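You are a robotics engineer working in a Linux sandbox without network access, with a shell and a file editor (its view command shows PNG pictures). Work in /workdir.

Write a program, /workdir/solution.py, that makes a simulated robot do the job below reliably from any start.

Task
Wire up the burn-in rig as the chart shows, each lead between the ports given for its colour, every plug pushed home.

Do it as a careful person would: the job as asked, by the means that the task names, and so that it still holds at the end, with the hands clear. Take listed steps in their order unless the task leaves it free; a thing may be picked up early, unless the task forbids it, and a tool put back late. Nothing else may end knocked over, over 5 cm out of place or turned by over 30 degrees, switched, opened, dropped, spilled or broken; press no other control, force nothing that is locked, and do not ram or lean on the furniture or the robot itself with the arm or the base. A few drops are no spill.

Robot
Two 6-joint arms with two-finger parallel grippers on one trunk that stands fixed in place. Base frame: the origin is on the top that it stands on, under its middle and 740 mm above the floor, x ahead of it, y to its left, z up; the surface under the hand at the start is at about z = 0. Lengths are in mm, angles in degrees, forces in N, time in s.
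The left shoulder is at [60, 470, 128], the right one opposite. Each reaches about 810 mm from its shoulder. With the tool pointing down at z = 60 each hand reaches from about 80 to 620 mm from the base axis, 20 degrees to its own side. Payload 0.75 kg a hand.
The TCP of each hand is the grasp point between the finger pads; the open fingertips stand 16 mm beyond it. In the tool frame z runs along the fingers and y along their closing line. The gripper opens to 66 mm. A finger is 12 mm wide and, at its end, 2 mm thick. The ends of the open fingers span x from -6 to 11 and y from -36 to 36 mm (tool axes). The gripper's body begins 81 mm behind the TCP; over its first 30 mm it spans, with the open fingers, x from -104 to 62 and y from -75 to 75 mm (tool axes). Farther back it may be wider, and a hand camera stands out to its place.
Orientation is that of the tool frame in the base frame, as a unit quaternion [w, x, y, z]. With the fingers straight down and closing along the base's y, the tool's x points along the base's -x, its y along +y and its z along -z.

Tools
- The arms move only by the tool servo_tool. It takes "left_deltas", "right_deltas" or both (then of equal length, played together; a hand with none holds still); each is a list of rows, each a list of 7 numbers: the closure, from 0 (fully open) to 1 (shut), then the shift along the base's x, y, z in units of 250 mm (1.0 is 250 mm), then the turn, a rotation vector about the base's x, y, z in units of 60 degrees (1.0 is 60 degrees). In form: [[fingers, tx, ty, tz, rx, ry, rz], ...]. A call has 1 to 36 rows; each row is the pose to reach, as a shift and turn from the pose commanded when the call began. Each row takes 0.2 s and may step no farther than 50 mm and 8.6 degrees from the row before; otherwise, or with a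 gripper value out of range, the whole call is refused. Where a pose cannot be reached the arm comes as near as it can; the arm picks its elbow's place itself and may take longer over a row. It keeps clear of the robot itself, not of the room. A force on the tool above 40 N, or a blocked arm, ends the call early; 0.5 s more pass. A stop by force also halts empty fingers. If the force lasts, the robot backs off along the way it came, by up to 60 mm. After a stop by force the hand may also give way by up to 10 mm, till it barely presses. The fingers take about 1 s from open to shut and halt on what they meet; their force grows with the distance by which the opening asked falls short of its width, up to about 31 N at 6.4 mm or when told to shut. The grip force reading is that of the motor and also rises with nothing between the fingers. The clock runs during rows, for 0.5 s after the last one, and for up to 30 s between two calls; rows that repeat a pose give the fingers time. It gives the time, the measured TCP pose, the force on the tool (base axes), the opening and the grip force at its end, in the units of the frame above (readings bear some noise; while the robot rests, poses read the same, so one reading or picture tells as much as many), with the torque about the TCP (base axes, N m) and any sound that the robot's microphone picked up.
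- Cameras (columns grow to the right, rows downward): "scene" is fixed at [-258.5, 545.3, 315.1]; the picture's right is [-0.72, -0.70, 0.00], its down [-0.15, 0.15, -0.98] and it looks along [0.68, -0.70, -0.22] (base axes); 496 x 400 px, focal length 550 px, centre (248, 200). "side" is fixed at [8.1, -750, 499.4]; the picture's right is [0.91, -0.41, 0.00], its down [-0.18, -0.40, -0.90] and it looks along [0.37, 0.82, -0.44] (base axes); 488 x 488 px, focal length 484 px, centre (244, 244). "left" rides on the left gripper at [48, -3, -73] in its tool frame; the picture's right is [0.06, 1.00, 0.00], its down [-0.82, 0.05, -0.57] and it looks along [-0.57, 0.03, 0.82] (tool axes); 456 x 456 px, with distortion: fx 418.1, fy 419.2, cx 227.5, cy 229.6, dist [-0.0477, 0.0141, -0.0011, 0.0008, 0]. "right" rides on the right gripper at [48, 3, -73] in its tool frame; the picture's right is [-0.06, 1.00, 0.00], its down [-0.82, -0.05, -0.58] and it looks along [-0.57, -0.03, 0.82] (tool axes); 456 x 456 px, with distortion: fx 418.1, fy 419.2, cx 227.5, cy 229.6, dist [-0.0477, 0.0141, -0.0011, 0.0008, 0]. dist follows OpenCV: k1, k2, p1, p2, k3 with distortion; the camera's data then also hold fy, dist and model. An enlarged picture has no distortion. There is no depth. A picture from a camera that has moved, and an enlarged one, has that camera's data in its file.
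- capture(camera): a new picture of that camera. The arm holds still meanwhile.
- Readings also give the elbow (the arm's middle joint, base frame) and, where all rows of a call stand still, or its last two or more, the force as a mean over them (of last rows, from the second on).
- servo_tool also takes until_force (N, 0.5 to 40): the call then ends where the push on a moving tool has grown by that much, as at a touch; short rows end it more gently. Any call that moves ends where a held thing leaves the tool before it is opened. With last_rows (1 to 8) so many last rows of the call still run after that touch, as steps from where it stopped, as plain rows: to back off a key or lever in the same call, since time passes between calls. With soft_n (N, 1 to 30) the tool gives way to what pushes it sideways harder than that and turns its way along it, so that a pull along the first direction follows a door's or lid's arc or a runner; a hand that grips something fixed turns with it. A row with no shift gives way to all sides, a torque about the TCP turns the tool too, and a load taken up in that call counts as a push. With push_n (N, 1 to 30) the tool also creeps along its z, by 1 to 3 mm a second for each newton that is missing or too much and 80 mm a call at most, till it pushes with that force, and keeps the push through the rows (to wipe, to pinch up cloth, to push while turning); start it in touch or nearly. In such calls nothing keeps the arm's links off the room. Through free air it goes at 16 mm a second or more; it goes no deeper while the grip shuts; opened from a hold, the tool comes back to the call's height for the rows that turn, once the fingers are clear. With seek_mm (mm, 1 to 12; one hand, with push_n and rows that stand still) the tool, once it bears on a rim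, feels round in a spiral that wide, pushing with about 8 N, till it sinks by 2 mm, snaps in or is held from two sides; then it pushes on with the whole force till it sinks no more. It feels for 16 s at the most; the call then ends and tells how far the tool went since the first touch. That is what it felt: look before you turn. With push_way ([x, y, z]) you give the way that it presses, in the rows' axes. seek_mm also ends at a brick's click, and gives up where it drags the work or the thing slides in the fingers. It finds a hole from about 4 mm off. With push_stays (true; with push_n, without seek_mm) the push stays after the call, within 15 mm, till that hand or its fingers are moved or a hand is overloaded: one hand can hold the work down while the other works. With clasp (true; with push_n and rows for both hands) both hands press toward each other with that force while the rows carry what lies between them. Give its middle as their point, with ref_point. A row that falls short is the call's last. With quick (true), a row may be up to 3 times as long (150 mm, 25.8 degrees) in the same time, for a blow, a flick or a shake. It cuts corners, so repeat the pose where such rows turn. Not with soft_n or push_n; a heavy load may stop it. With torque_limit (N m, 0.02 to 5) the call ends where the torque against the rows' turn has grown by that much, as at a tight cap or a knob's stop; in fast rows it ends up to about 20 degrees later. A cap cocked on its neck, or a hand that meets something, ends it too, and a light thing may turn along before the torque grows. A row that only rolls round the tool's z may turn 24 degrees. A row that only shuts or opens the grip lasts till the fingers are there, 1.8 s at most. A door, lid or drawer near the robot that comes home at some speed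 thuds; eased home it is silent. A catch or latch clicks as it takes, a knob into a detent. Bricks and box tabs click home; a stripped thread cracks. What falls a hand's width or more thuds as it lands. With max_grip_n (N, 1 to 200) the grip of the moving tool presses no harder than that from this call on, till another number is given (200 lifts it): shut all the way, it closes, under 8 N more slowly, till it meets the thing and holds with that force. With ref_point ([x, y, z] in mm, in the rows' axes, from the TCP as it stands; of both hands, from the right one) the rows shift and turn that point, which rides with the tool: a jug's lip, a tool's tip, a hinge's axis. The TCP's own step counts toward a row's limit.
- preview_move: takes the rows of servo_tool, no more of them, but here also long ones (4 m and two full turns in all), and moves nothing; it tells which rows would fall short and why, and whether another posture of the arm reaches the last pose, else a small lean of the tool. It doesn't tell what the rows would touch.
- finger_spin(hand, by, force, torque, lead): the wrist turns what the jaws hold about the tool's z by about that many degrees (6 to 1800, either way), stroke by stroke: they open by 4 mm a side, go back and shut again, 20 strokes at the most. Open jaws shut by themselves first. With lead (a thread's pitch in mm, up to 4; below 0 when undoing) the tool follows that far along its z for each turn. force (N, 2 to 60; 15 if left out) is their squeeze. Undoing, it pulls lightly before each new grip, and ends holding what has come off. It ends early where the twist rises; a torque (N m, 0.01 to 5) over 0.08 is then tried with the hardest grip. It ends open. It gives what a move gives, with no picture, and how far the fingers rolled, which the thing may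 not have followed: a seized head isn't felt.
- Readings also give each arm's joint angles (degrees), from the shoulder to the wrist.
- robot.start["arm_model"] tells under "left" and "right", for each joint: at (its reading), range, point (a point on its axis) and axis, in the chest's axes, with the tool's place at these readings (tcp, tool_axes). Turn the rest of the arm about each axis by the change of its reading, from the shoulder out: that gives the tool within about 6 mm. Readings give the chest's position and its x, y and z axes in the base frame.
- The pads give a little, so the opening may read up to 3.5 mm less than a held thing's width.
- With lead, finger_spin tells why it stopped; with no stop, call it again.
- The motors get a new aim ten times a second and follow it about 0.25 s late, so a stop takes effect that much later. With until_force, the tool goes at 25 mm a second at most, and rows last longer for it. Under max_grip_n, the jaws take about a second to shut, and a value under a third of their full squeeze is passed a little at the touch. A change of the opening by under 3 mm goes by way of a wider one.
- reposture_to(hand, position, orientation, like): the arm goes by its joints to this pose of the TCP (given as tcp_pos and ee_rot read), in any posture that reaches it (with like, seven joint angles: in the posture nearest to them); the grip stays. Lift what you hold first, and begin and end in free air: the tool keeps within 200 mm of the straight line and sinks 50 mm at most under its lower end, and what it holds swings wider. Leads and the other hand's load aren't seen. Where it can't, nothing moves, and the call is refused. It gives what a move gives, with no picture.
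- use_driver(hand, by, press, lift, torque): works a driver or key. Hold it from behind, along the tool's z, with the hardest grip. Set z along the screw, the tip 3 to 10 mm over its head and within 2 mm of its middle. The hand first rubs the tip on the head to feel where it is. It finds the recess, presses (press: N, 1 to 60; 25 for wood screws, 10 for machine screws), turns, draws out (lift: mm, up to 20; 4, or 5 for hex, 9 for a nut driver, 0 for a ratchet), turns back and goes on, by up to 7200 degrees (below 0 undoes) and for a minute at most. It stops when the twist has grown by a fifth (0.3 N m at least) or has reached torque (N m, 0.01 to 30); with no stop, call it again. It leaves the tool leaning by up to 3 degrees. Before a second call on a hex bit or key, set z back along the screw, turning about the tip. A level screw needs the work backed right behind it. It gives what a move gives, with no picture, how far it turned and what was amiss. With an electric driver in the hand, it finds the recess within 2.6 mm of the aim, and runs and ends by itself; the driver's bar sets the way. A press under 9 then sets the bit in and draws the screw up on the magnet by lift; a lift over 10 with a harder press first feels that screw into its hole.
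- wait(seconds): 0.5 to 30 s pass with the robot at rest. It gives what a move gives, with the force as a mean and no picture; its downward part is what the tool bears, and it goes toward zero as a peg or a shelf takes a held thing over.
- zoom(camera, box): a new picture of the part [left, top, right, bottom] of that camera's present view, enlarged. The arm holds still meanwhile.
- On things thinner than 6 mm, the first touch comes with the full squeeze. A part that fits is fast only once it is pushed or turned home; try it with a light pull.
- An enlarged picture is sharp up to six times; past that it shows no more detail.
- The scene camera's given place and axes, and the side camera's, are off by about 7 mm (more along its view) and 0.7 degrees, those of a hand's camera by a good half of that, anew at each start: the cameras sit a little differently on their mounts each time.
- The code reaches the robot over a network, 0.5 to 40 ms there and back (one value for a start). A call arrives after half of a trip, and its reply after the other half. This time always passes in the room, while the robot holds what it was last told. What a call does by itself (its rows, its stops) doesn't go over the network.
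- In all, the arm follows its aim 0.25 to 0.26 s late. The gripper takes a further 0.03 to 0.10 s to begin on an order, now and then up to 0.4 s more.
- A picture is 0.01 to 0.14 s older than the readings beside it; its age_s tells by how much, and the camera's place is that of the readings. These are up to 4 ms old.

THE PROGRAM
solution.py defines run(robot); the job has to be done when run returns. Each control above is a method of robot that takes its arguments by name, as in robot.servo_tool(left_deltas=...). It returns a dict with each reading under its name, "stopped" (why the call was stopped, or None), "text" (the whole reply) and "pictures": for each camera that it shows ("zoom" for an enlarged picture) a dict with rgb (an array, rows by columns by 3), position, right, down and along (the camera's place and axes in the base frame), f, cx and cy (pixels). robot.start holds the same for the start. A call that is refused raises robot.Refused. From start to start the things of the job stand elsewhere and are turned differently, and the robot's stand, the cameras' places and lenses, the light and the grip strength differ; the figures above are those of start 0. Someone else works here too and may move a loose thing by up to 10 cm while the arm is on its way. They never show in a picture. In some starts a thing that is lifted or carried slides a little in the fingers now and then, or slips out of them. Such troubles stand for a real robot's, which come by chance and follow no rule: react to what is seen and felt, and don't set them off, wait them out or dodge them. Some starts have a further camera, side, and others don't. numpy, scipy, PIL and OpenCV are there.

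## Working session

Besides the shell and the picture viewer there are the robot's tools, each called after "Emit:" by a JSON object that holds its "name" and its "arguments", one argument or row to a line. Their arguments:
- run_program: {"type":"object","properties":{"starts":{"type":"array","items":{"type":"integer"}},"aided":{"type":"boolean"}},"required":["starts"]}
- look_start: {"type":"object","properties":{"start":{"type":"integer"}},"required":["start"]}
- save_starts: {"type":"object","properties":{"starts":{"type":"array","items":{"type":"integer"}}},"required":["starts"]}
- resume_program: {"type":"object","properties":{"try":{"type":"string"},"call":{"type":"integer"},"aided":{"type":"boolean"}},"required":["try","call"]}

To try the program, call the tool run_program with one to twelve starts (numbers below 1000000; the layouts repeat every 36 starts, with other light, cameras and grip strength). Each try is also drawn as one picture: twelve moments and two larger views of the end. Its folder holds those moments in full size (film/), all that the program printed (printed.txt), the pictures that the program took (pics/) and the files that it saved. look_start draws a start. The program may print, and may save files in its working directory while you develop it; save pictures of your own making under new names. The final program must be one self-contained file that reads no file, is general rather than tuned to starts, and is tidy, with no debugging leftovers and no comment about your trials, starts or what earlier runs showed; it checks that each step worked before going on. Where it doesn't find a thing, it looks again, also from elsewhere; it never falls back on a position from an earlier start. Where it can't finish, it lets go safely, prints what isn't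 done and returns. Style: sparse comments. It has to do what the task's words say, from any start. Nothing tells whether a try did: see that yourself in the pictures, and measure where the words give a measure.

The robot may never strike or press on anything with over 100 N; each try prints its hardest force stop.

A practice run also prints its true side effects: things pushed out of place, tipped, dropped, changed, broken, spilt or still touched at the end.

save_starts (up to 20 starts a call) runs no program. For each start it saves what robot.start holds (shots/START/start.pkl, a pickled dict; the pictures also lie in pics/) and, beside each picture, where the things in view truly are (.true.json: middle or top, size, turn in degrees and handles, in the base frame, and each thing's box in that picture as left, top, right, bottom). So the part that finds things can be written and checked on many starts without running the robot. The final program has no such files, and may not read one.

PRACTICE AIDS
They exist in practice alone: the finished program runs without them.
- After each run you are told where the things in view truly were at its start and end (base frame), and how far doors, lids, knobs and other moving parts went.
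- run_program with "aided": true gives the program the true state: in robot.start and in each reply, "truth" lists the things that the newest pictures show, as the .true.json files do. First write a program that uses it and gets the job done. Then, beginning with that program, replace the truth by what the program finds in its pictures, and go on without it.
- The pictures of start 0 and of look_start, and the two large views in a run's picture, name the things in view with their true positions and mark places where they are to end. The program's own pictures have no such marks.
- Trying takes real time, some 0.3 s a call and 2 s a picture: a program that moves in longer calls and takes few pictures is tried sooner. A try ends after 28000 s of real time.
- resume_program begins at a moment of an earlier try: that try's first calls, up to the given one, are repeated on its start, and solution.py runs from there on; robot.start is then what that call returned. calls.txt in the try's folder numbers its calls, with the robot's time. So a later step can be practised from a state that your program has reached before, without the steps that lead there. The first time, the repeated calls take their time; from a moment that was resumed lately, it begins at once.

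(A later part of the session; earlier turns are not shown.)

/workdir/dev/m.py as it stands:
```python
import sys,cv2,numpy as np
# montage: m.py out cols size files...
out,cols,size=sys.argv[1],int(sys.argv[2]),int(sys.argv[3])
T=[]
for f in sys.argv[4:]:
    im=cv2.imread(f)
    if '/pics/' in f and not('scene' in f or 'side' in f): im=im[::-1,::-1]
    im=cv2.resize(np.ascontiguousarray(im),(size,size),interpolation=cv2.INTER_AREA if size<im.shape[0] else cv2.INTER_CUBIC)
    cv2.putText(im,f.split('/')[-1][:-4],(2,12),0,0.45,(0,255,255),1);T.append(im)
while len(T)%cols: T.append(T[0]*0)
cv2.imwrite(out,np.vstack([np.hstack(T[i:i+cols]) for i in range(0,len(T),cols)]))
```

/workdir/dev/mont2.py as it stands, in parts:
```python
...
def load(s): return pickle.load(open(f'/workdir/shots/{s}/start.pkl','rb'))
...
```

View /workdir/v/a.png

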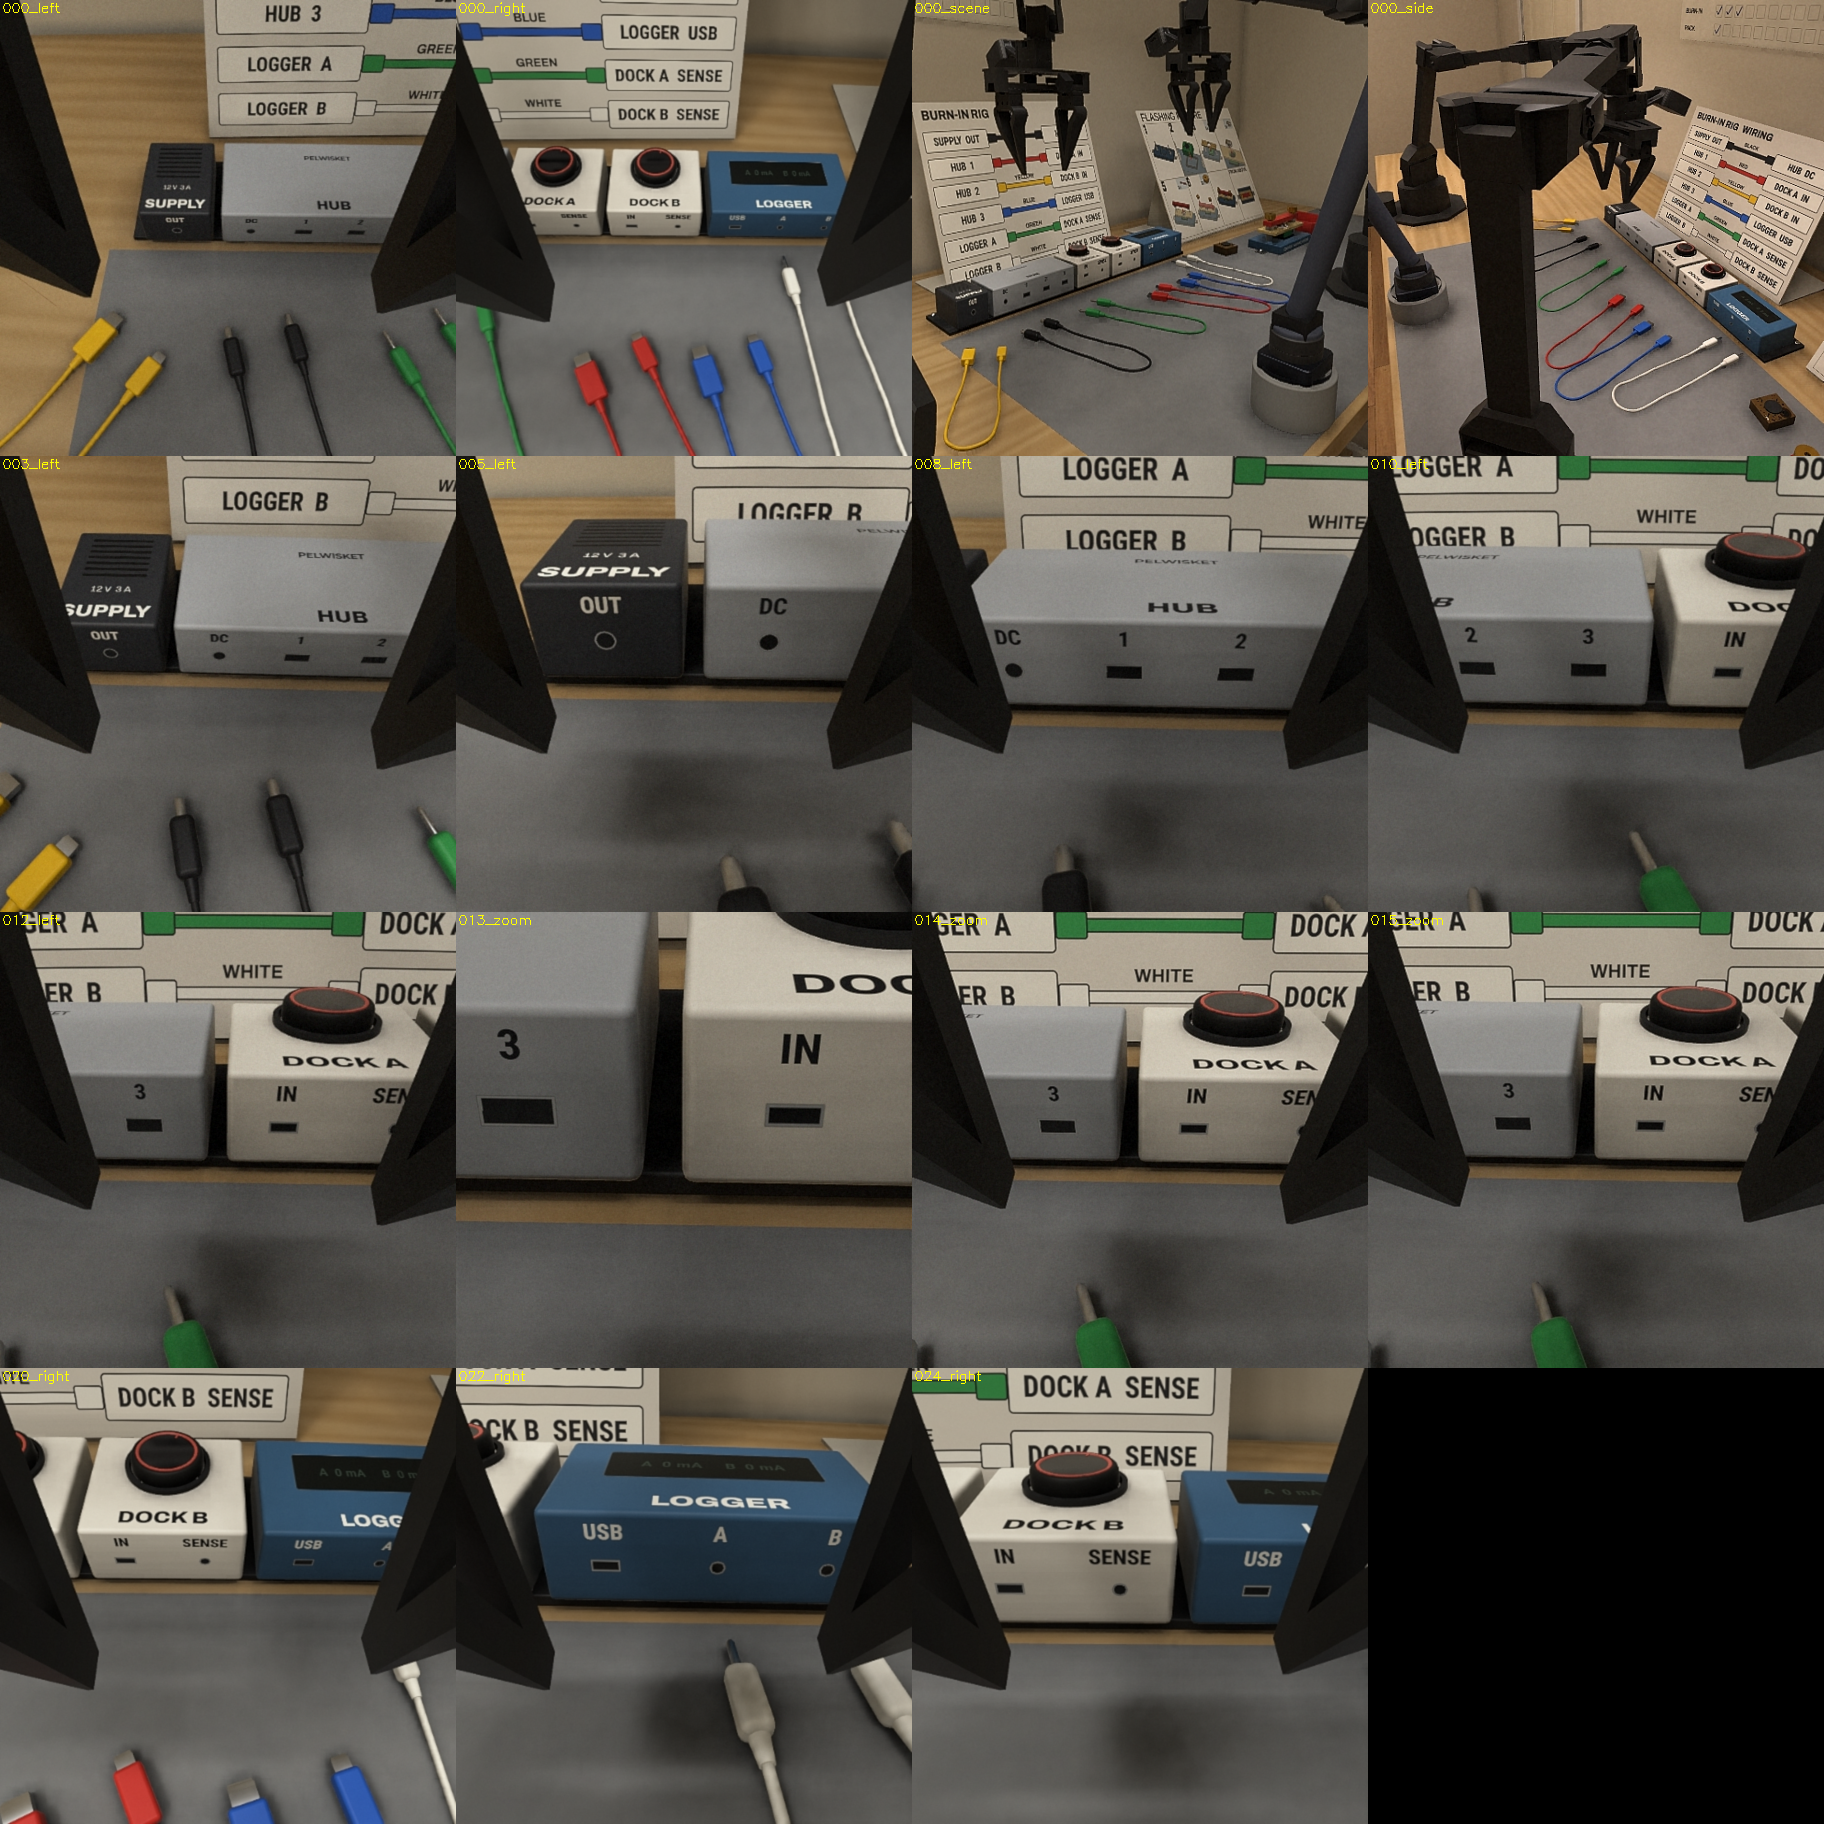

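```bash
cd /workdir; cat > dev/kin.py <<'E'
import time, numpy as np
from scipy.spatial.transform import Rotation as Rot
DOWN = np.diag([-1.0, 1.0, -1.0])
def rot(v): return Rot.from_rotvec(np.radians(v)).as_matrix()
def rvec(R): return np.degrees(Rot.from_matrix(R).as_rotvec())
IDX=[0,1,3,4,5,6]
class Chain:
    def __init__(s, start, name):
        m = start['arm_model'][name]
        C = np.array(start['chest axes']).T; o = np.array(start['chest position'])
        s.at = np.array(m['at'])[IDX]; s.range = np.array(m['range'])[IDX]
        s.pt = np.array(m['point'])[IDX] @ C.T + o
        s.ax = np.array(m['axis'])[IDX] @ C.T; s.ax /= np.linalg.norm(s.ax, axis=1)[:, None]
        s.p0 = C @ m['tcp'] + o; s.R0 = Rot.from_matrix(C @ np.array(m['tool_axes']).T).as_matrix()
    def fk(s, q, jac=False):
        R, t = np.eye(3), np.zeros(3); A=[]; P=[]
        Rs = Rot.from_rotvec(s.ax*np.radians(q-s.at)[:,None]).as_matrix()
        for a, c, Rj in zip(s.ax, s.pt, Rs):
            A.append(R@a); P.append(R@c+t)
            t = t + R @ (c - Rj @ c); R = R @ Rj
        p = R @ s.p0 + t
        if jac:
            A=np.array(A); return p, R@s.R0, np.vstack([np.radians(np.cross(A, p-np.array(P))).T, A.T])
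        return p, R @ s.R0
    def ik(s, p, R, q):
        q = np.array(q, float); W=np.array([1,1,1,4,4,4.])
        for _ in range(40):
            a, B, J = s.fk(q, True); e = np.r_[p-a, rvec(R@B.T)]*W; J=J*W[:,None]
            if np.linalg.norm(e) < 1e-3: break
            d = np.linalg.solve(J.T@J+1e-3*np.eye(6), J.T@e); q += d*min(1, 15/abs(d).max())
        return q, np.linalg.norm(e)
class Arm:
    def __init__(s, robot, name, start=None):
        s.robot, s.name, s.grip = robot, name, 0.0
        s.ch = Chain(start or robot.start, name)
        s.read(robot.start); s.cp, s.cR = s.p.copy(), DOWN.copy(); s.log=[]
    def read(s, r):
        q = r[s.name + '_ee_rot']
        s.p = np.array(r[s.name + '_tcp_pos'], float); s.R = Rot.from_quat([*q[1:], q[0]]).as_matrix(); s.last = r
        s.qr = np.array(r[s.name+'_joint angles'])[IDX]; s.q = s.ch.ik(s.p, s.R, s.qr)[0]
    def play(s, poses, **kw):
        rows = [[float(v) for v in (s.grip, *((p-s.cp)/250), *(rvec(R@s.cR.T)/60))] for p,R in poses]
        r = s.robot.servo_tool(**{s.name + '_deltas': rows}, **kw)
        s.cp, s.cR = poses[-1]; s.read(r)
        s.log.append(dict(cp=s.cp, cR=s.cR, cq=s.ch.ik(s.cp,s.cR,s.q)[0], p=s.p, R=s.R, q=s.q, qr=s.qr, r=r))
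        return r
    def go(s, p, R, grip=None, speed=150, hold=0, **kw):
        if grip is not None: s.grip = grip
        d = np.array(p, float) - s.cp; w = rvec(R @ s.cR.T)
        n = int(max(1, np.ceil(np.linalg.norm(d) / (speed * .2)), np.ceil(np.linalg.norm(w) / 7)))
        return s.play([(s.cp+d*min(i/n,1), rot(w*min(i/n,1))@s.cR) for i in range(1,n+1+hold)], **kw)
E
cat > solution.py <<'E'
import sys, pickle
sys.path.insert(0, '/workdir/dev')
from kin import *
def run(robot):
    L, R = Arm(robot, 'left'), Arm(robot, 'right')
    T = rot([0, -28, 0]) @ DOWN
    R.go([300, -350, 230], DOWN)
    for A, y in ((L, 50), (R, -170)):
        A.go([400, y, 120], T); A.go([425, y, 70], T, hold=2)
        q0 = A.log[-1]['cq']
        amp = np.array([1.6, 1.2, 1.4, 2.5, 2.5, 3.0])
        per = np.array([20, 24, 24, 16, 28, 20]); sg = np.array([1, 1, -1, 1, -1, -1])
        for i in range(1, 49):
            tri = 2 / np.pi * np.arcsin(np.sin(2 * np.pi * i / per))
            A.play([A.ch.fk(q0 + amp * sg * tri)])
            if i % 12 == 0: A.play([(A.cp, A.cR)] * 3)
            A.log[-1]['pic'] = robot.capture(camera=A.name)['pictures'][A.name]
        A.go([380, y, 150], T)
        if A is L: A.go([300, 300, 200], DOWN)
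    pickle.dump((L.log, R.log), open('log.pkl', 'wb'))
E
```

```text
(no output)
```

Emit:
{"name": "run_program", "arguments": {
  "starts": [0,1]
}}

```text
start 0: the program ran to its end; ended at 93 s after 208 calls; force stops 0; side effects: none; picture: runs/004_start0/film.png
truly, at the start (base frame, mm): black lead middle [270.0, 74.0, 2.0]; black plug middle [379.0, 124.0, 6.0], turned -76.0 degrees; black plug middle [390.0, 79.0, 6.0], turned -76.0 degrees; red lead middle [244.0, -205.0, 2.0]; red plug middle [340.0, -131.0, 5.0], turned -64.0 degrees; red plug middle [361.0, -172.0, 5.0], turned -64.0 degrees; yellow lead middle [280.0, 270.0, 2.0]; yellow plug middle [389.0, 222.0, 5.0], turned -125.0 degrees; yellow plug middle [363.0, 184.0, 5.0], turned -125.0 degrees; blue lead middle [238.0, -278.0, 2.0]; blue plug middle [345.0, -222.0, 5.0], turned -74.0 degrees; blue plug middle [358.0, -266.0, 5.0], turned -74.0 degrees; green lead middle [276.0, -64.0, 2.0]; green plug middle [377.0, 5.0, 5.0], turned -67.0 degrees; green plug middle [395.0, -38.0, 5.0], turned -67.0 degrees; white lead middle [311.0, -340.0, 2.0]
truly, at the end (base frame, mm): black lead middle [270.0, 74.0, 2.0]; black plug middle [379.0, 124.0, 6.0], turned -76.0 degrees; black plug middle [390.0, 79.0, 6.0], turned -76.0 degrees; red lead middle [244.0, -205.0, 2.0]; red plug middle [340.0, -131.0, 5.0], turned -64.0 degrees; red plug middle [361.0, -172.0, 5.0], turned -64.0 degrees; yellow lead middle [280.0, 270.0, 2.0]; yellow plug middle [389.0, 222.0, 5.0], turned -125.0 degrees; yellow plug middle [363.0, 184.0, 5.0], turned -125.0 degrees; blue lead middle [238.0, -278.0, 2.0]; blue plug middle [345.0, -222.0, 5.0], turned -74.0 degrees; blue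 plug middle [358.0, -266.0, 5.0], turned -74.0 degrees; green lead middle [276.0, -64.0, 2.0]; green plug middle [377.0, 5.0, 5.0], turned -67.0 degrees; green plug middle [395.0, -38.0, 5.0], turned -67.0 degrees; white lead middle [311.0, -340.0, 2.0]

start 1: the program ran to its end; ended at 93 s after 208 calls; force stops 0; side effects: none; picture: runs/004_start1/film.png
truly, at the start (base frame, mm): black lead middle [249.0, 37.0, 2.0]; black plug middle [361.0, 80.0, 6.0], turned -80.0 degrees; black plug middle [370.0, 35.0, 6.0], turned -80.0 degrees; red lead middle [227.0, -164.0, 2.0]; red plug middle [324.0, -108.0, 5.0], turned -57.0 degrees; red plug middle [350.0, -146.0, 5.0], turned -57.0 degrees; yellow lead middle [181.0, 158.0, 2.0]; yellow plug middle [299.0, 172.0, 5.0], turned -94.0 degrees; yellow plug middle [296.0, 126.0, 5.0], turned -94.0 degrees; blue lead middle [199.0, -233.0, 2.0]; blue plug middle [319.0, -229.0, 5.0], turned -99.0 degrees; blue plug middle [313.0, -274.0, 5.0], turned -99.0 degrees; green lead middle [226.0, -38.0, 2.0]; green plug middle [342.0, 1.0, 5.0], turned -82.0 degrees; green plug middle [348.0, -44.0, 5.0], turned -82.0 degrees; white lead middle [123.0, -248.0, 3.0]
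truly, at the end (base frame, mm): black lead middle [249.0, 37.0, 2.0]; black plug middle [361.0, 80.0, 6.0], turned -80.0 degrees; black plug middle [370.0, 35.0, 6.0], turned -80.0 degrees; red lead middle [227.0, -164.0, 2.0]; red plug middle [324.0, -108.0, 5.0], turned -57.0 degrees; red plug middle [350.0, -146.0, 5.0], turned -57.0 degrees; yellow lead middle [181.0, 158.0, 2.0]; yellow plug middle [299.0, 172.0, 5.0], turned -94.0 degrees; yellow plug middle [296.0, 126.0, 5.0], turned -94.0 degrees; blue lead middle [199.0, -233.0, 2.0]; blue plug middle [319.0, -229.0, 5.0], turned -99.0 degrees; blue plug middle [313.0, -274.0, 5.0], turned -99.0 degrees; green lead middle [226.0, -38.0, 2.0]; green plug middle [342.0, 1.0, 5.0], turned -82.0 degrees; green plug middle [348.0, -44.0, 5.0], turned -82.0 degrees; white lead middle [123.0, -248.0, 3.0]
```

```bash
cd /workdir; ls runs; python3 -c "import matplotlib; print(matplotlib.__version__)"; which gcc g++ cc; df -h /workdir | tail -1
```

```text
003_start0
004_start0
004_start1
/dev/vda        252G  1.7G   80G   3% /Traceback (most recent call last):
  File "<string>", line 1, in <module>
    import matplotlib; print(matplotlib.__version__)
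    ^^^^^^^^^^^^^^^^^
ModuleNotFoundError: No module named 'matplotlib'
which: no gcc in (/usr/local/sbin:/usr/local/bin:/usr/sbin:/usr/bin:/sbin:/bin)
which: no g++ in (/usr/local/sbin:/usr/local/bin:/usr/sbin:/usr/bin:/sbin:/bin)
which: no cc in (/usr/local/sbin:/usr/local/bin:/usr/sbin:/usr/bin:/sbin:/bin)
```

```bash
cd /workdir; cat > dev/plot.py <<'E'
import numpy as np, cv2
COL=[(200,0,0),(0,0,220),(0,150,0),(0,140,230),(160,0,160),(120,120,0),(0,0,0)]
def panel(series,title='',w=320,h=240,line=True):
    im=np.full((h,w,3),255,np.uint8)
    X=np.concatenate([np.asarray(s[0],float) for s in series]);Y=np.concatenate([np.asarray(s[1],float) for s in series])
    x0,x1,y0,y1=np.nanmin(X),np.nanmax(X)+1e-9,np.nanmin(Y),np.nanmax(Y)+1e-9
    f=lambda x,y:(int(35+(x-x0)/(x1-x0)*(w-45)),int(h-18-(y-y0)/(y1-y0)*(h-36)))
    if y0<0<y1: cv2.line(im,f(x0,0),f(x1,0),(200,200,200))
    for k,(x,y) in enumerate(series):
        P=[f(a,b) for a,b in zip(x,y) if np.isfinite(a+b)]
        if line: cv2.polylines(im,[np.array(P,np.int32)],False,COL[k%7],1,cv2.LINE_AA)
        for p in P: cv2.circle(im,p,2,COL[k%7],-1)
    for t,p in((f'{y1:.2f}',(0,22)),(f'{y0:.2f}',(0,h-18)),(f'{x0:.2f}',(30,h-3)),(f'{x1:.2f}',(w-45,h-3)),(title,(60,11))): cv2.putText(im,t,p,0,0.38,(0,0,0))
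    cv2.rectangle(im,(0,0),(w-1,h-1),(180,180,180));return im
def save(P,cols,f):
    P=list(P)
    while len(P)%cols:P.append(P[0]*0)
    cv2.imwrite(f,np.vstack([np.hstack(P[i:i+cols]) for i in range(0,len(P),cols)]))
E
cd dev; python3 -c "
import pickle,numpy as np,plot
P=[]
for s in (0,1):
  for log in pickle.load(open(f'../runs/004_start{s}/log.pkl','rb')):
    i0=[i for i,l in enumerate(log) if 'pic' in l]
    l=log[i0[0]-1:i0[-1]+1]
    cq=np.array([a['cq'] for a in l]);q=np.array([a['q'] for a in l]);qr=np.array([a['qr'] for a in l])
    print((q-qr).mean(0).round(2),(q-qr).std(0).round(2),q[0].round(1))
    for j in range(6):P.append(plot.panel([(cq[:,j],q[:,j]-cq[:,j])],f's{s} j{j}',300,220))
plot.save(P,6,'../v/a.png')
"
```

```text
[ 0.02  0.02 -0.06  0.01  0.05 -0.03] [0.04 0.04 0.07 0.06 0.08 0.07] [ 57.3  33.1  75.3 -27.2  58.8  68.7]
[-0.   -0.02  0.02  0.01  0.04  0.02] [0.04 0.03 0.06 0.09 0.07 0.08] [ 47.8  16.2 103.8 -29.1  44.4  65.7]
[ 0.01  0.06 -0.1   0.03  0.02 -0.04] [0.04 0.05 0.08 0.07 0.08 0.07] [ 57.4  33.5  74.4 -27.2  59.   68.5]
[-0.02 -0.06  0.11 -0.04 -0.05  0.05] [0.03 0.04 0.06 0.09 0.07 0.1 ] [ 47.7  15.6 104.2 -29.6  44.2  66. ]
```

View /workdir/v/a.png

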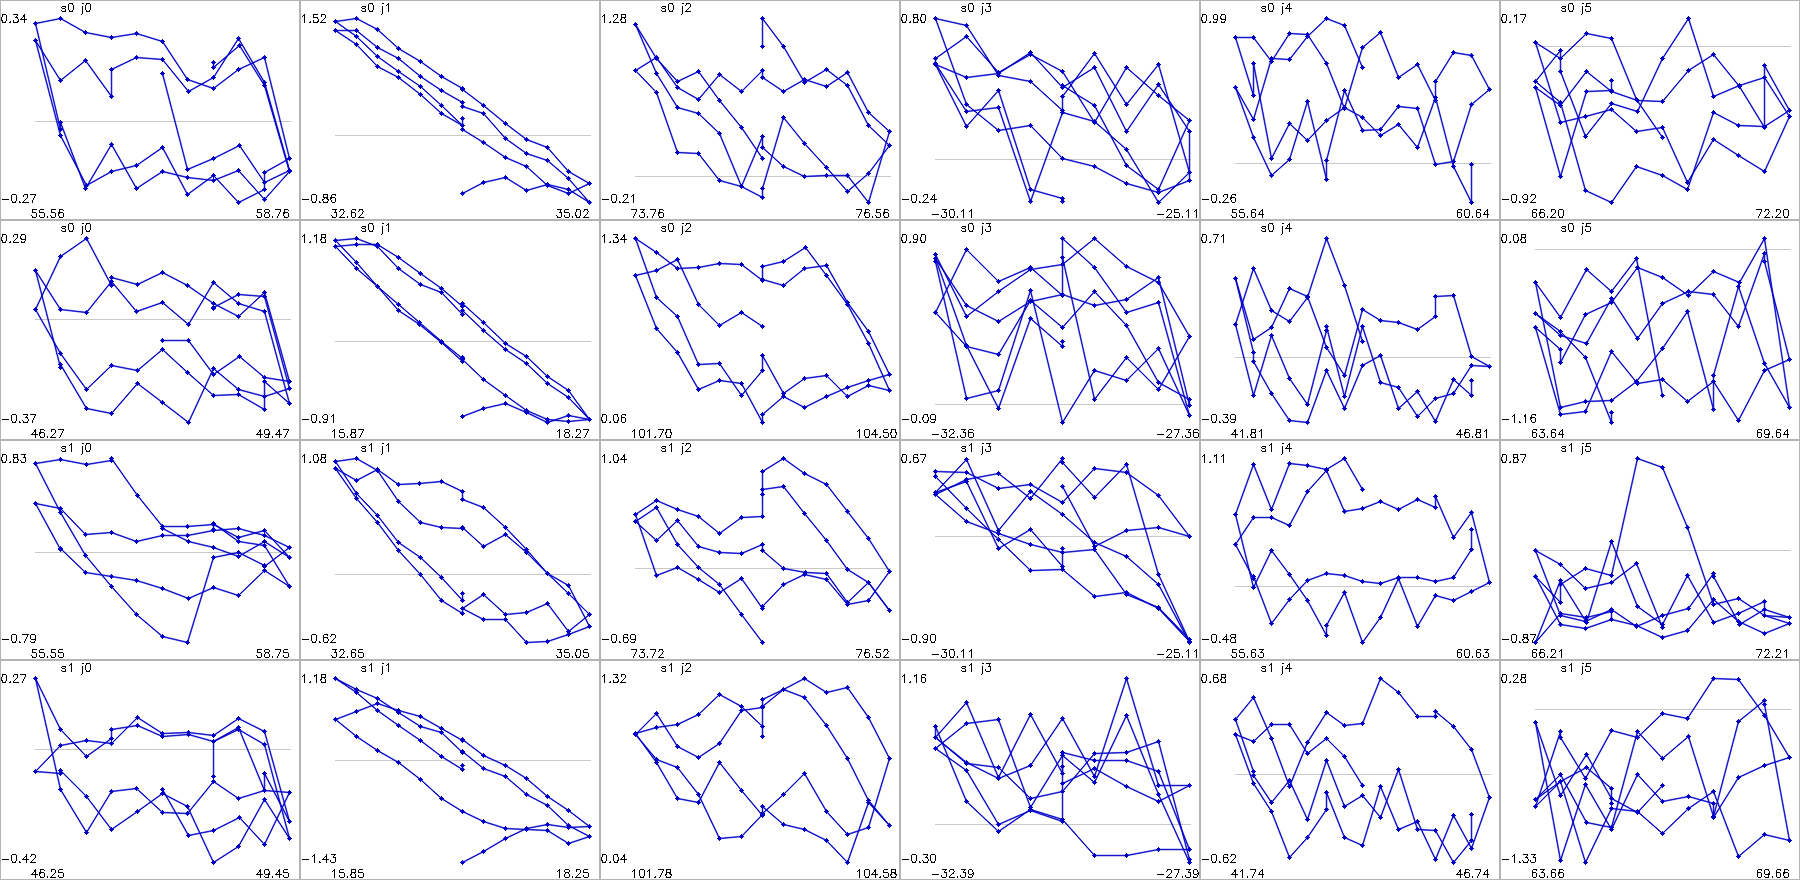

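```bash
cd /workdir/dev; python3 -c "
import pickle,numpy as np,plot
np.set_printoptions(linewidth=200,suppress=True)
P=[]
for s in (0,1):
  for k,log in enumerate(pickle.load(open(f'../runs/004_start{s}/log.pkl','rb'))):
    i0=[i for i,l in enumerate(log) if 'pic' in l]
    l=log[i0[0]-1:i0[-1]+1]
    cq=np.array([a['cq'] for a in l]);q=np.array([a['q'] for a in l]);qr=np.array([a['qr'] for a in l]);t=np.arange(len(l))
    for j in range(6):P.append(plot.panel([(t,cq[:,j]),(t,qr[:,j])],f's{s} j{j}',320,260))
    if s==0 and k==0:
      for a in l[:26]:print(a['cq'].round(2),a['qr'],a['cp'].round(1),a['p'],a['r']['left_ft_force'])
plot.save(P,6,'../v/a.png')
"
```

```text
[ 57.16  33.82  75.16 -27.61  58.14  69.2 ] [ 57.3  33.   75.5 -27.3  58.6  68.8] [425.  50.  70.] [422.1  50.6  75.5] [0.7, -1.1, 1.8]
[ 57.48  34.02  74.93 -26.99  57.78  68.6 ] [ 57.3  33.3  75.5 -26.8  58.6  68.5] [422.   45.4  68.8] [420.7  50.2  71.4] [-2.0, 2.0, 0.3]
[ 57.8   34.22  74.7  -26.36  57.43  68.  ] [ 57.6  33.6  75.5 -26.3  58.3  68. ] [418.9  40.8  67.7] [417.6  46.8  68.8] [-2.0, 2.8, 0.2]
[ 58.12  34.42  74.46 -25.74  57.07  67.4 ] [ 58.   33.7  75.4 -25.9  57.8  67.5] [415.9  36.2  66.6] [414.2  42.5  68.2] [-2.4, 2.3, 0.2]
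[ 58.44  34.62  74.23 -25.11  56.71  66.8 ] [ 58.2  33.9  75.1 -25.   57.3  66.8] [412.7  31.6  65.6] [411.4  37.5  66.5] [-1.1, 1.9, -0.1]
[ 58.76  34.82  74.   -25.74  56.36  66.2 ] [ 58.6  34.1  75.  -25.4  57.   66.3] [412.7  28.4  66. ] [410.3  34.6  66.2] [-2.2, 3.5, -0.3]
[ 58.44  35.02  73.76 -26.36  56.    66.8 ] [ 58.5  34.2  75.  -25.8  56.4  66.3] [417.5  29.1  66.4] [412.3  32.9  66.7] [-1.2, 3.8, -0.7]
[ 58.12  34.82  74.   -26.99  55.64  67.4 ] [ 58.4  34.2  74.9 -26.8  56.1  67.1] [421.3  31.3  68. ] [416.4  33.9  67.9] [-0.3, 1.5, 0.3]
[ 57.8   34.62  74.23 -27.61  56.    68.  ] [ 57.9  34.2  74.9 -27.2  56.   67.7] [424.4  35.9  69.1] [420.7  37.   68.2] [0.0, -1.7, 0.5]
[ 57.48  34.42  74.46 -28.24  56.36  68.6 ] [ 57.6  34.2  75.  -27.7  56.3  68.2] [427.5  40.5  70.2] [424.2  40.8  68.8] [0.1, -0.9, 0.2]
[ 57.16  34.22  74.7  -28.86  56.71  69.2 ] [ 57.3  34.2  75.  -28.3  56.8  68.6] [430.5  45.1  71.4] [426.9  44.7  69. ] [0.4, 0.3, 0.1]
[ 56.84  34.02  74.93 -29.49  57.07  69.8 ] [ 57.   34.2  75.  -28.8  57.3  69.1] [433.5  49.7  72.6] [429.9  48.9  69.1] [0.8, -2.0, 0.5]
[ 56.52  33.82  75.16 -30.11  57.43  70.4 ] [ 56.7  34.2  75.4 -29.6  57.4  69.9] [436.5  54.4  73.8] [432.9  53.9  67.6] [1.6, -2.8, -0.5]
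[ 56.52  33.82  75.16 -30.11  57.43  70.4 ] [ 56.6  34.2  75.5 -29.6  57.4  69.9] [436.5  54.4  73.8] [433.7  54.6  67.6] [1.4, -0.9, -0.1]
[ 56.2   33.62  75.4  -29.49  57.78  71.  ] [ 56.4  34.2  75.5 -29.2  58.2  70.4] [436.4  57.8  73.3] [433.2  58.6  66.6] [-0.1, -1.0, -0.4]
[ 55.88  33.42  75.63 -28.86  58.14  71.6 ] [ 56.   34.2  75.6 -28.5  58.4  70.9] [436.3  61.1  72.8] [433.9  61.3  65. ] [2.4, -3.3, -0.6]
[ 55.56  33.22  75.86 -28.24  58.5   72.2 ] [ 55.8  34.2  76.  -28.4  58.7  71.8] [436.1  64.5  72.3] [433.9  64.6  62.9] [1.7, -1.9, 0.0]
[ 55.88  33.02  76.1  -27.61  58.86  71.6 ] [ 55.8  34.1  76.1 -27.2  59.2  71.3] [431.4  63.6  71.8] [429.9  65.9  60.5] [1.2, -2.8, -0.6]
[ 56.2   32.82  76.33 -26.99  59.21  71.  ] [ 56.   34.1  76.2 -26.8  59.5  70.8] [426.6  62.8  71.4] [426.9  65.5  59.3] [2.5, -3.8, -0.2]
[ 56.52  32.62  76.56 -26.36  59.57  70.4 ] [ 56.3  34.   76.9 -26.3  59.6  70.1] [421.9  62.   71. ] [421.1  65.7  56.1] [3.8, -3.5, -1.1]
[ 56.84  32.82  76.33 -25.74  59.93  69.8 ] [ 56.7  34.   77.  -26.   59.8  70. ] [418.1  59.6  69.4] [417.6  64.1  55.8] [1.2, -2.2, -0.4]
[ 57.16  33.02  76.1  -25.11  60.28  69.2 ] [ 57.1  33.9  77.  -25.3  60.7  69.3] [414.3  57.3  67.9] [411.8  63.6  54.8] [-1.3, 1.6, -1.3]
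[ 57.48  33.22  75.86 -25.74  60.64  68.6 ] [ 57.2  33.9  76.7 -25.2  61.   68.3] [413.7  56.4  68. ] [411.   62.7  56. ] [-0.8, 1.2, -0.8]
[ 57.8   33.42  75.63 -26.36  60.28  68.  ] [ 57.6  33.9  76.4 -26.   61.   67.7] [413.8  53.2  68.4] [411.1  60.1  58.3] [-1.1, 2.0, -1.2]
[ 58.12  33.62  75.4  -26.99  59.93  67.4 ] [ 57.9  33.9  76.1 -26.4  60.7  66.9] [414.   49.9  68.8] [411.6  56.5  61.1] [-0.5, 1.9, -0.3]
[ 58.44  33.82  75.16 -27.61  59.57  66.8 ] [ 58.2  33.9  76.  -27.3  60.   66.7] [414.   46.6  69.2] [412.1  52.9  62.7] [-0.2, 1.4, -0.8]
```

View /workdir/v/a.png

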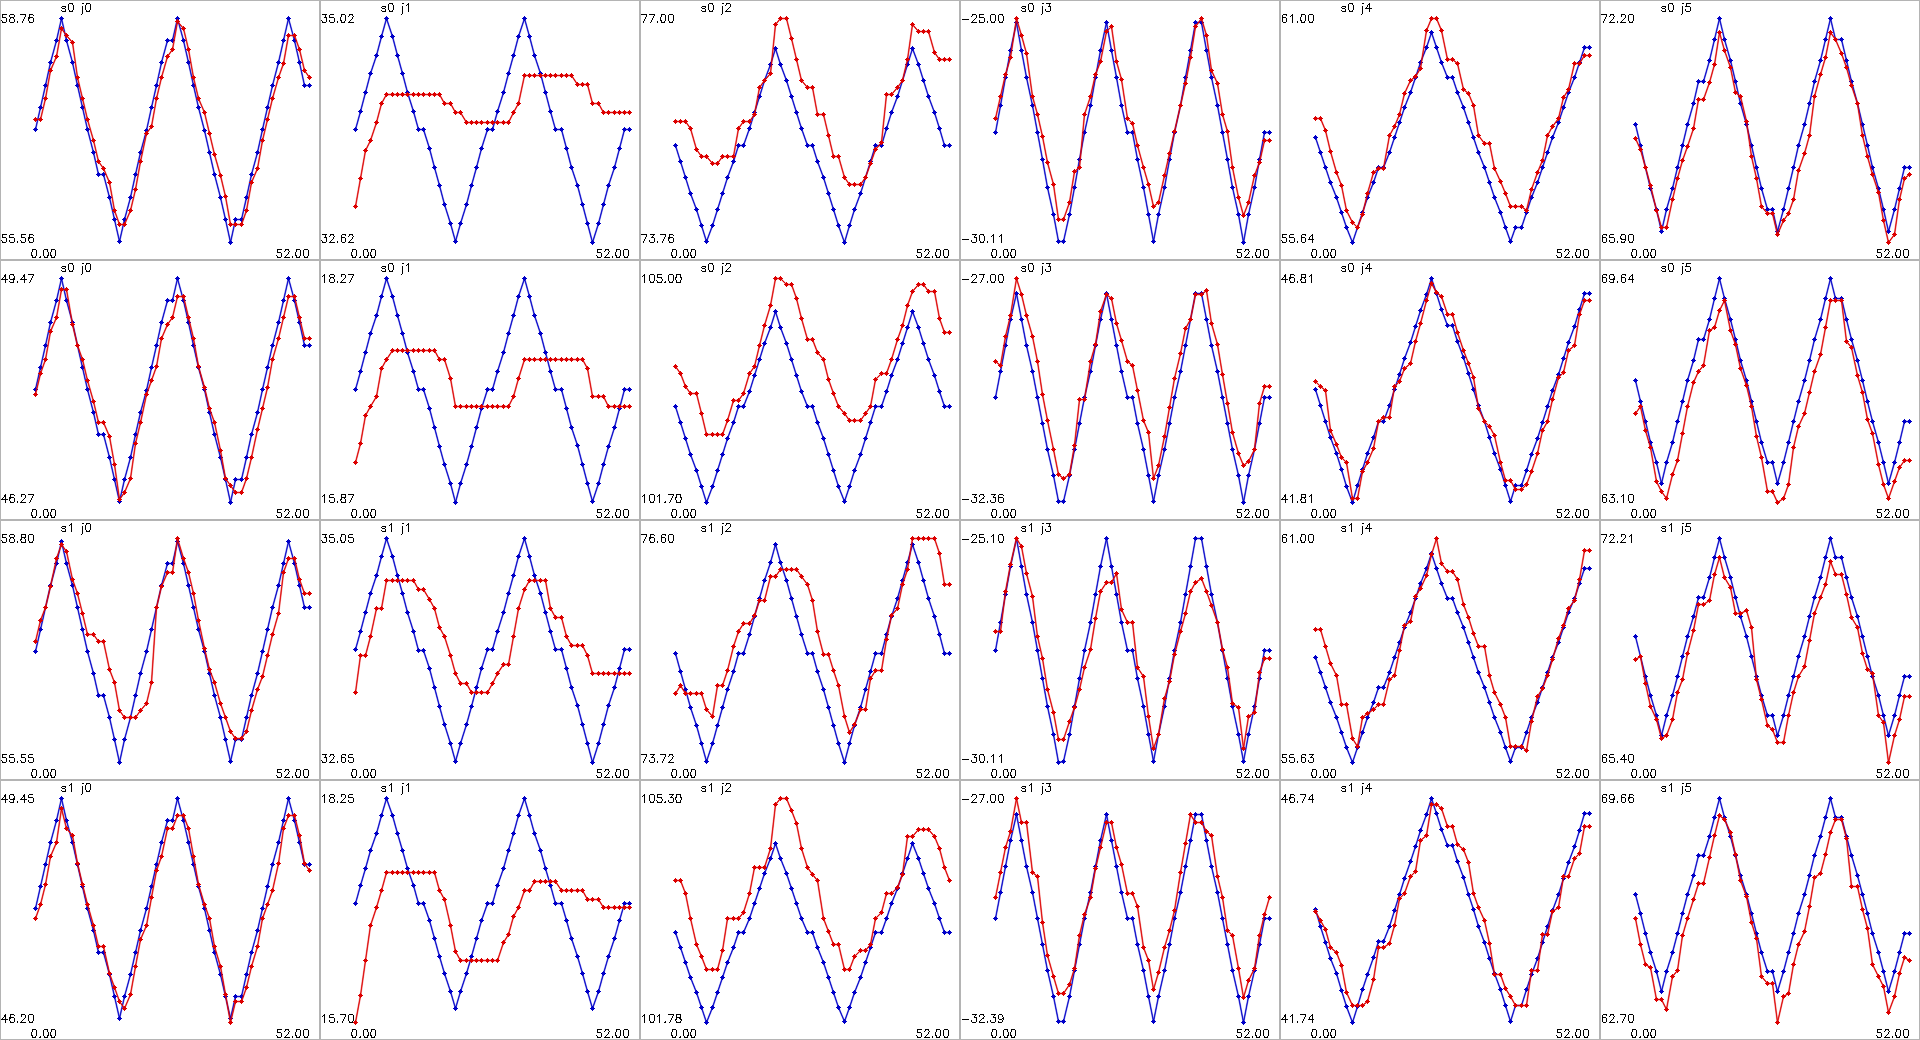

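View /workdir/runs/004_start1/film.png

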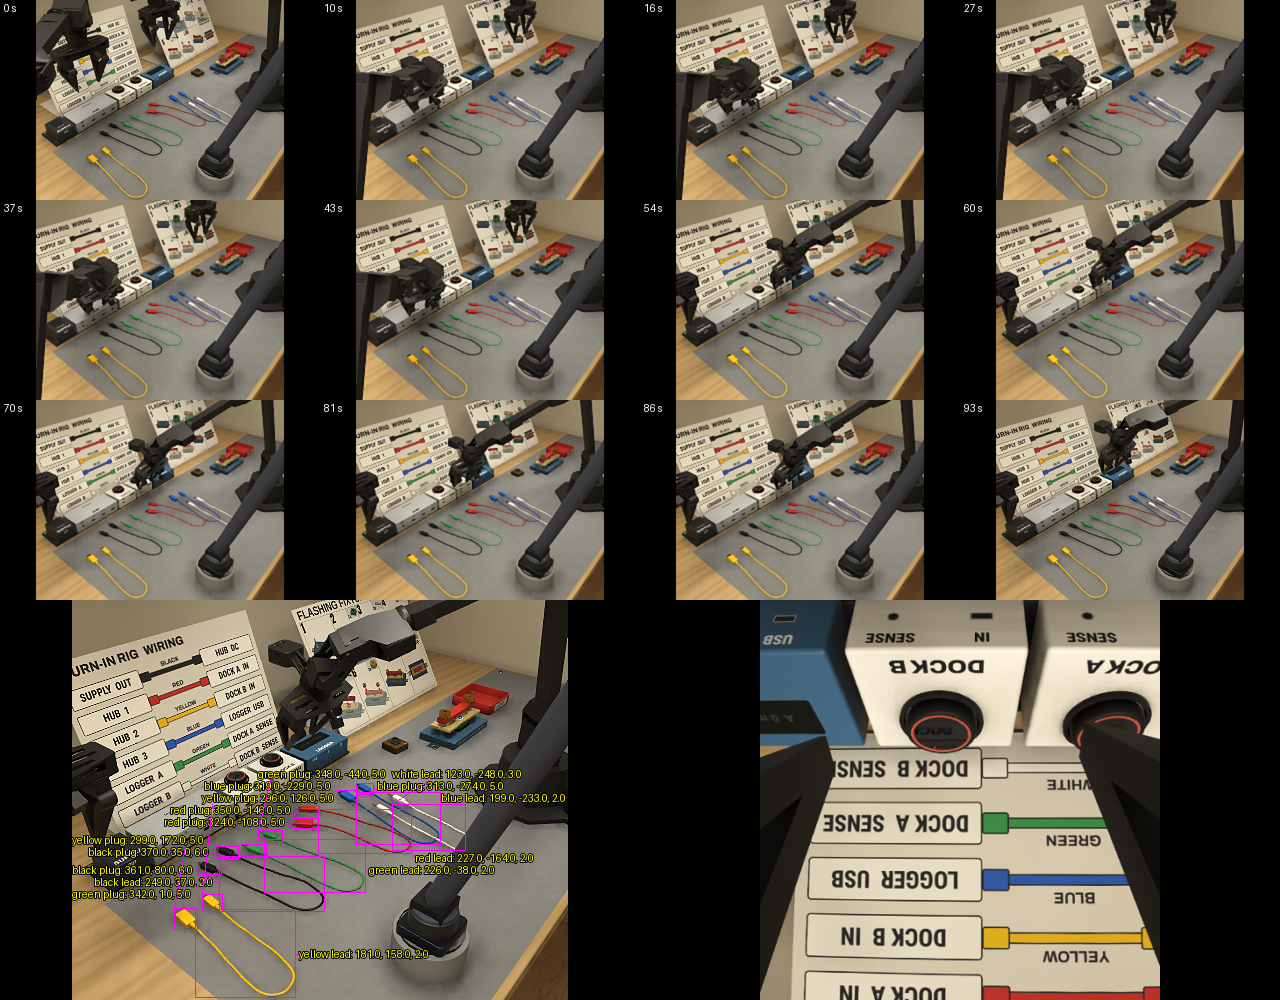

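```bash
cd /workdir/dev; python3 -c "
import pickle,numpy as np,plot
np.set_printoptions(linewidth=200,suppress=True)
log=pickle.load(open(f'../runs/004_start1/log.pkl','rb'))[0]
for a in log[8:28]:print(a['qr'],a['cp'].round(1),a['p'],a['r']['left_ft_force'],a['r']['left_ft_torque'],[k for k in a['r'] if k not in log[0]['r']])
"; python3 m.py ../v/a.png 4 400 $(ls /workdir/runs/004_start1/pics/*left.png | sed -n '10p;14p;18p;22p')
```

```text
[ 58.2  34.6  74.3 -26.4  56.2  66.7] [421.3  31.3  68. ] [417.7  32.8  67. ] [-1.2, 1.7, 1.2] [0.02, 0.07, 0.07] []
[ 58.   34.6  74.7 -27.3  56.   67.5] [424.4  35.9  69.1] [420.7  35.8  66. ] [0.6, -0.7, 0.7] [-0.03, 0.03, -0.03] []
[ 57.7  34.6  74.7 -27.8  56.7  67.9] [427.5  40.5  70.2] [423.7  40.6  66. ] [-0.6, -0.1, 0.1] [-0.09, -0.05, 0.02] []
[ 57.4  34.6  74.9 -28.5  56.8  68.7] [430.5  45.1  71.4] [427.1  44.5  65.7] [1.7, -2.5, 0.6] [-0.08, -0.01, -0.03] []
[ 57.4  34.6  75.2 -29.   56.9  69.4] [433.5  49.7  72.6] [427.9  46.6  65.1] [-0.1, -4.4, 3.2] [-0.02, 0.03, 0.03] []
[ 57.3  34.5  75.4 -29.6  57.   70.2] [436.5  54.4  73.8] [428.5  48.5  65.2] [-0.3, -7.5, 3.2] [0.01, 0.06, 0.0] []
[ 57.3  34.5  75.5 -29.6  57.   70.2] [436.5  54.4  73.8] [428.8  48.8  64.9] [0.4, -6.1, 1.7] [0.02, -0.03, 0.02] ['left_mean force', 'right_mean force']
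[ 56.9  34.4  75.5 -29.2  57.6  70.3] [436.4  57.8  73.3] [429.8  53.   64.7] [1.2, -5.9, 4.2] [0.01, -0.03, -0.08] []
[ 56.7  34.3  75.6 -28.9  57.7  71.1] [436.3  61.1  72.8] [430.6  54.8  65.2] [2.3, -8.7, 4.0] [0.07, -0.02, 0.02] []
[ 56.3  34.1  75.8 -28.5  58.3  71.6] [436.1  64.5  72.3] [431.2  59.3  65.2] [2.5, -7.1, 3.5] [-0.05, -0.12, -0.07] []
[ 56.2  34.   75.8 -28.   58.9  71. ] [431.4  63.6  71.8] [429.8  61.4  64.8] [3.8, -6.8, 2.2] [-0.03, -0.11, -0.14] []
[ 56.2  33.8  76.1 -27.6  59.   70.7] [426.6  62.8  71.4] [428.4  62.6  64.8] [5.4, -6.5, 3.3] [0.02, -0.09, -0.11] []
[ 56.2  33.6  76.1 -26.9  59.6  69.9] [421.9  62.   71. ] [425.8  63.4  64.6] [4.8, -3.5, 2.1] [-0.05, 0.14, -0.07] []
[ 56.3  33.5  76.2 -26.3  59.8  69.9] [418.1  59.6  69.4] [423.7  63.5  64.4] [5.9, -3.8, 3.4] [-0.23, -0.21, 0.09] []
[ 56.4  33.5  76.2 -26.1  60.1  70. ] [414.3  57.3  67.9] [421.7  63.2  64.6] [6.9, -1.4, 3.9] [-0.23, -0.18, 0.13] []
[ 56.7  33.4  76.2 -26.1  60.6  69.5] [413.7  56.4  68. ] [419.3  63.1  64.8] [0.5, 2.3, -1.2] [-0.19, 0.02, -0.05] []
[ 57.8  33.4  76.2 -25.9  61.   67.9] [413.8  53.2  68.4] [410.5  57.   64.4] [-1.6, 2.5, -0.3] [0.01, 0.01, 0.03] []
[ 58.1  33.4  76.1 -26.7  60.4  67.3] [414.   49.9  68.8] [410.8  53.9  66. ] [-1.3, 3.7, 1.2] [0.06, 0.05, 0.03] []
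[ 58.3  33.4  76.  -27.   60.2  66.5] [414.   46.6  69.2] [410.8  52.   67.2] [-2.1, 3.5, -0.1] [0.04, 0.05, 0.06] []
[ 58.3  33.5  75.8 -27.   60.2  66.4] [414.   46.6  69.2] [411.5  50.7  68.2] [-3.0, 4.4, -0.4] [0.05, 0.01, 0.05] ['left_mean force', 'right_mean force']
```

View /workdir/v/a.png

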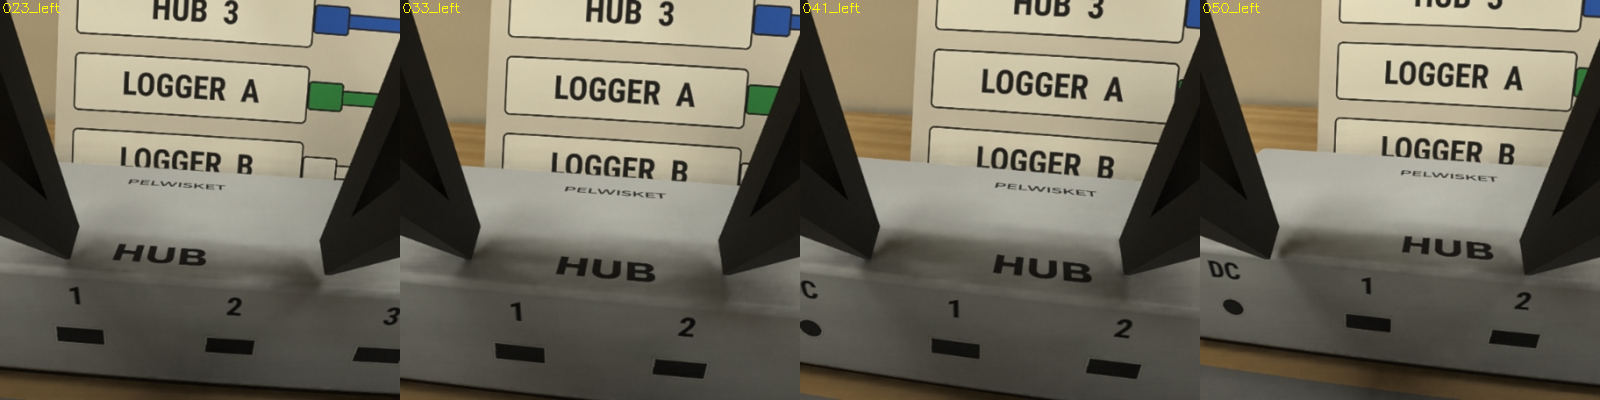

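```bash
cd /workdir; cat > solution.py <<'E'
import sys, pickle
sys.path.insert(0, '/workdir/dev')
from kin import *
def T(t, yaw=0): return rot([0, 0, yaw]) @ rot([0, -t, 0]) @ DOWN
def run(robot):
    L, R = Arm(robot, 'left'), Arm(robot, 'right')
    first = abs(robot.start['left_tcp_pos'][1] - 117.6) < .3
    rng = np.random.default_rng(int(robot.start['left_tcp_pos'][1] * 10))
    R.go([300, -350, 230], DOWN)
    def cap(A): A.log[-1]['pic'] = robot.capture(camera=A.name)['pictures'][A.name]
    def ok(A, p, Rm):
        q, e = A.ch.ik(np.array(p, float), Rm, A.q)
        return e < .01 and q[2] > 32 and q[4] > 15
    for A, ys in ((L, [190, 150, 110, 70, 30, -10, -45]), (R, [-340, -300, -260, -220, -180, -140, -100, -60, -20, 20])):
        A.go([340, ys[0], 180], T(10)); cap(A)
        if first:
            for k, (x, z, t) in enumerate(((400, 130, 5), (420, 60, 30), (450, 80, 15), (370, 70, 35))):
                for y in ys[::1 - 2 * (k % 2)]:
                    if ok(A, [x, y, z], T(t)): A.go([x, y, z], T(t), hold=1); cap(A)
            A.go([340, ys[0], 150], T(10))
        n = 0
        while n < 36:
            p = [rng.uniform(280, 365), rng.uniform(min(ys), max(ys)), rng.uniform(60, 130)]
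            Rm = T(rng.uniform(10, 35), rng.uniform(-25, 25))
            if ok(A, p, Rm): A.go(p, Rm, hold=1); cap(A); n += 1
        A.go([330, ys[2], 100], T(0))
        for g in (0.3, 0.6, 0.8, 1.0, 0.0):
            A.go(A.cp, A.cR, grip=g, hold=4); cap(A)
        if A is L: A.go([300, 300, 200], DOWN)
    pickle.dump((L.log, R.log, robot.start), open('log.pkl', 'wb'))
E
```

```text
(no output)
```

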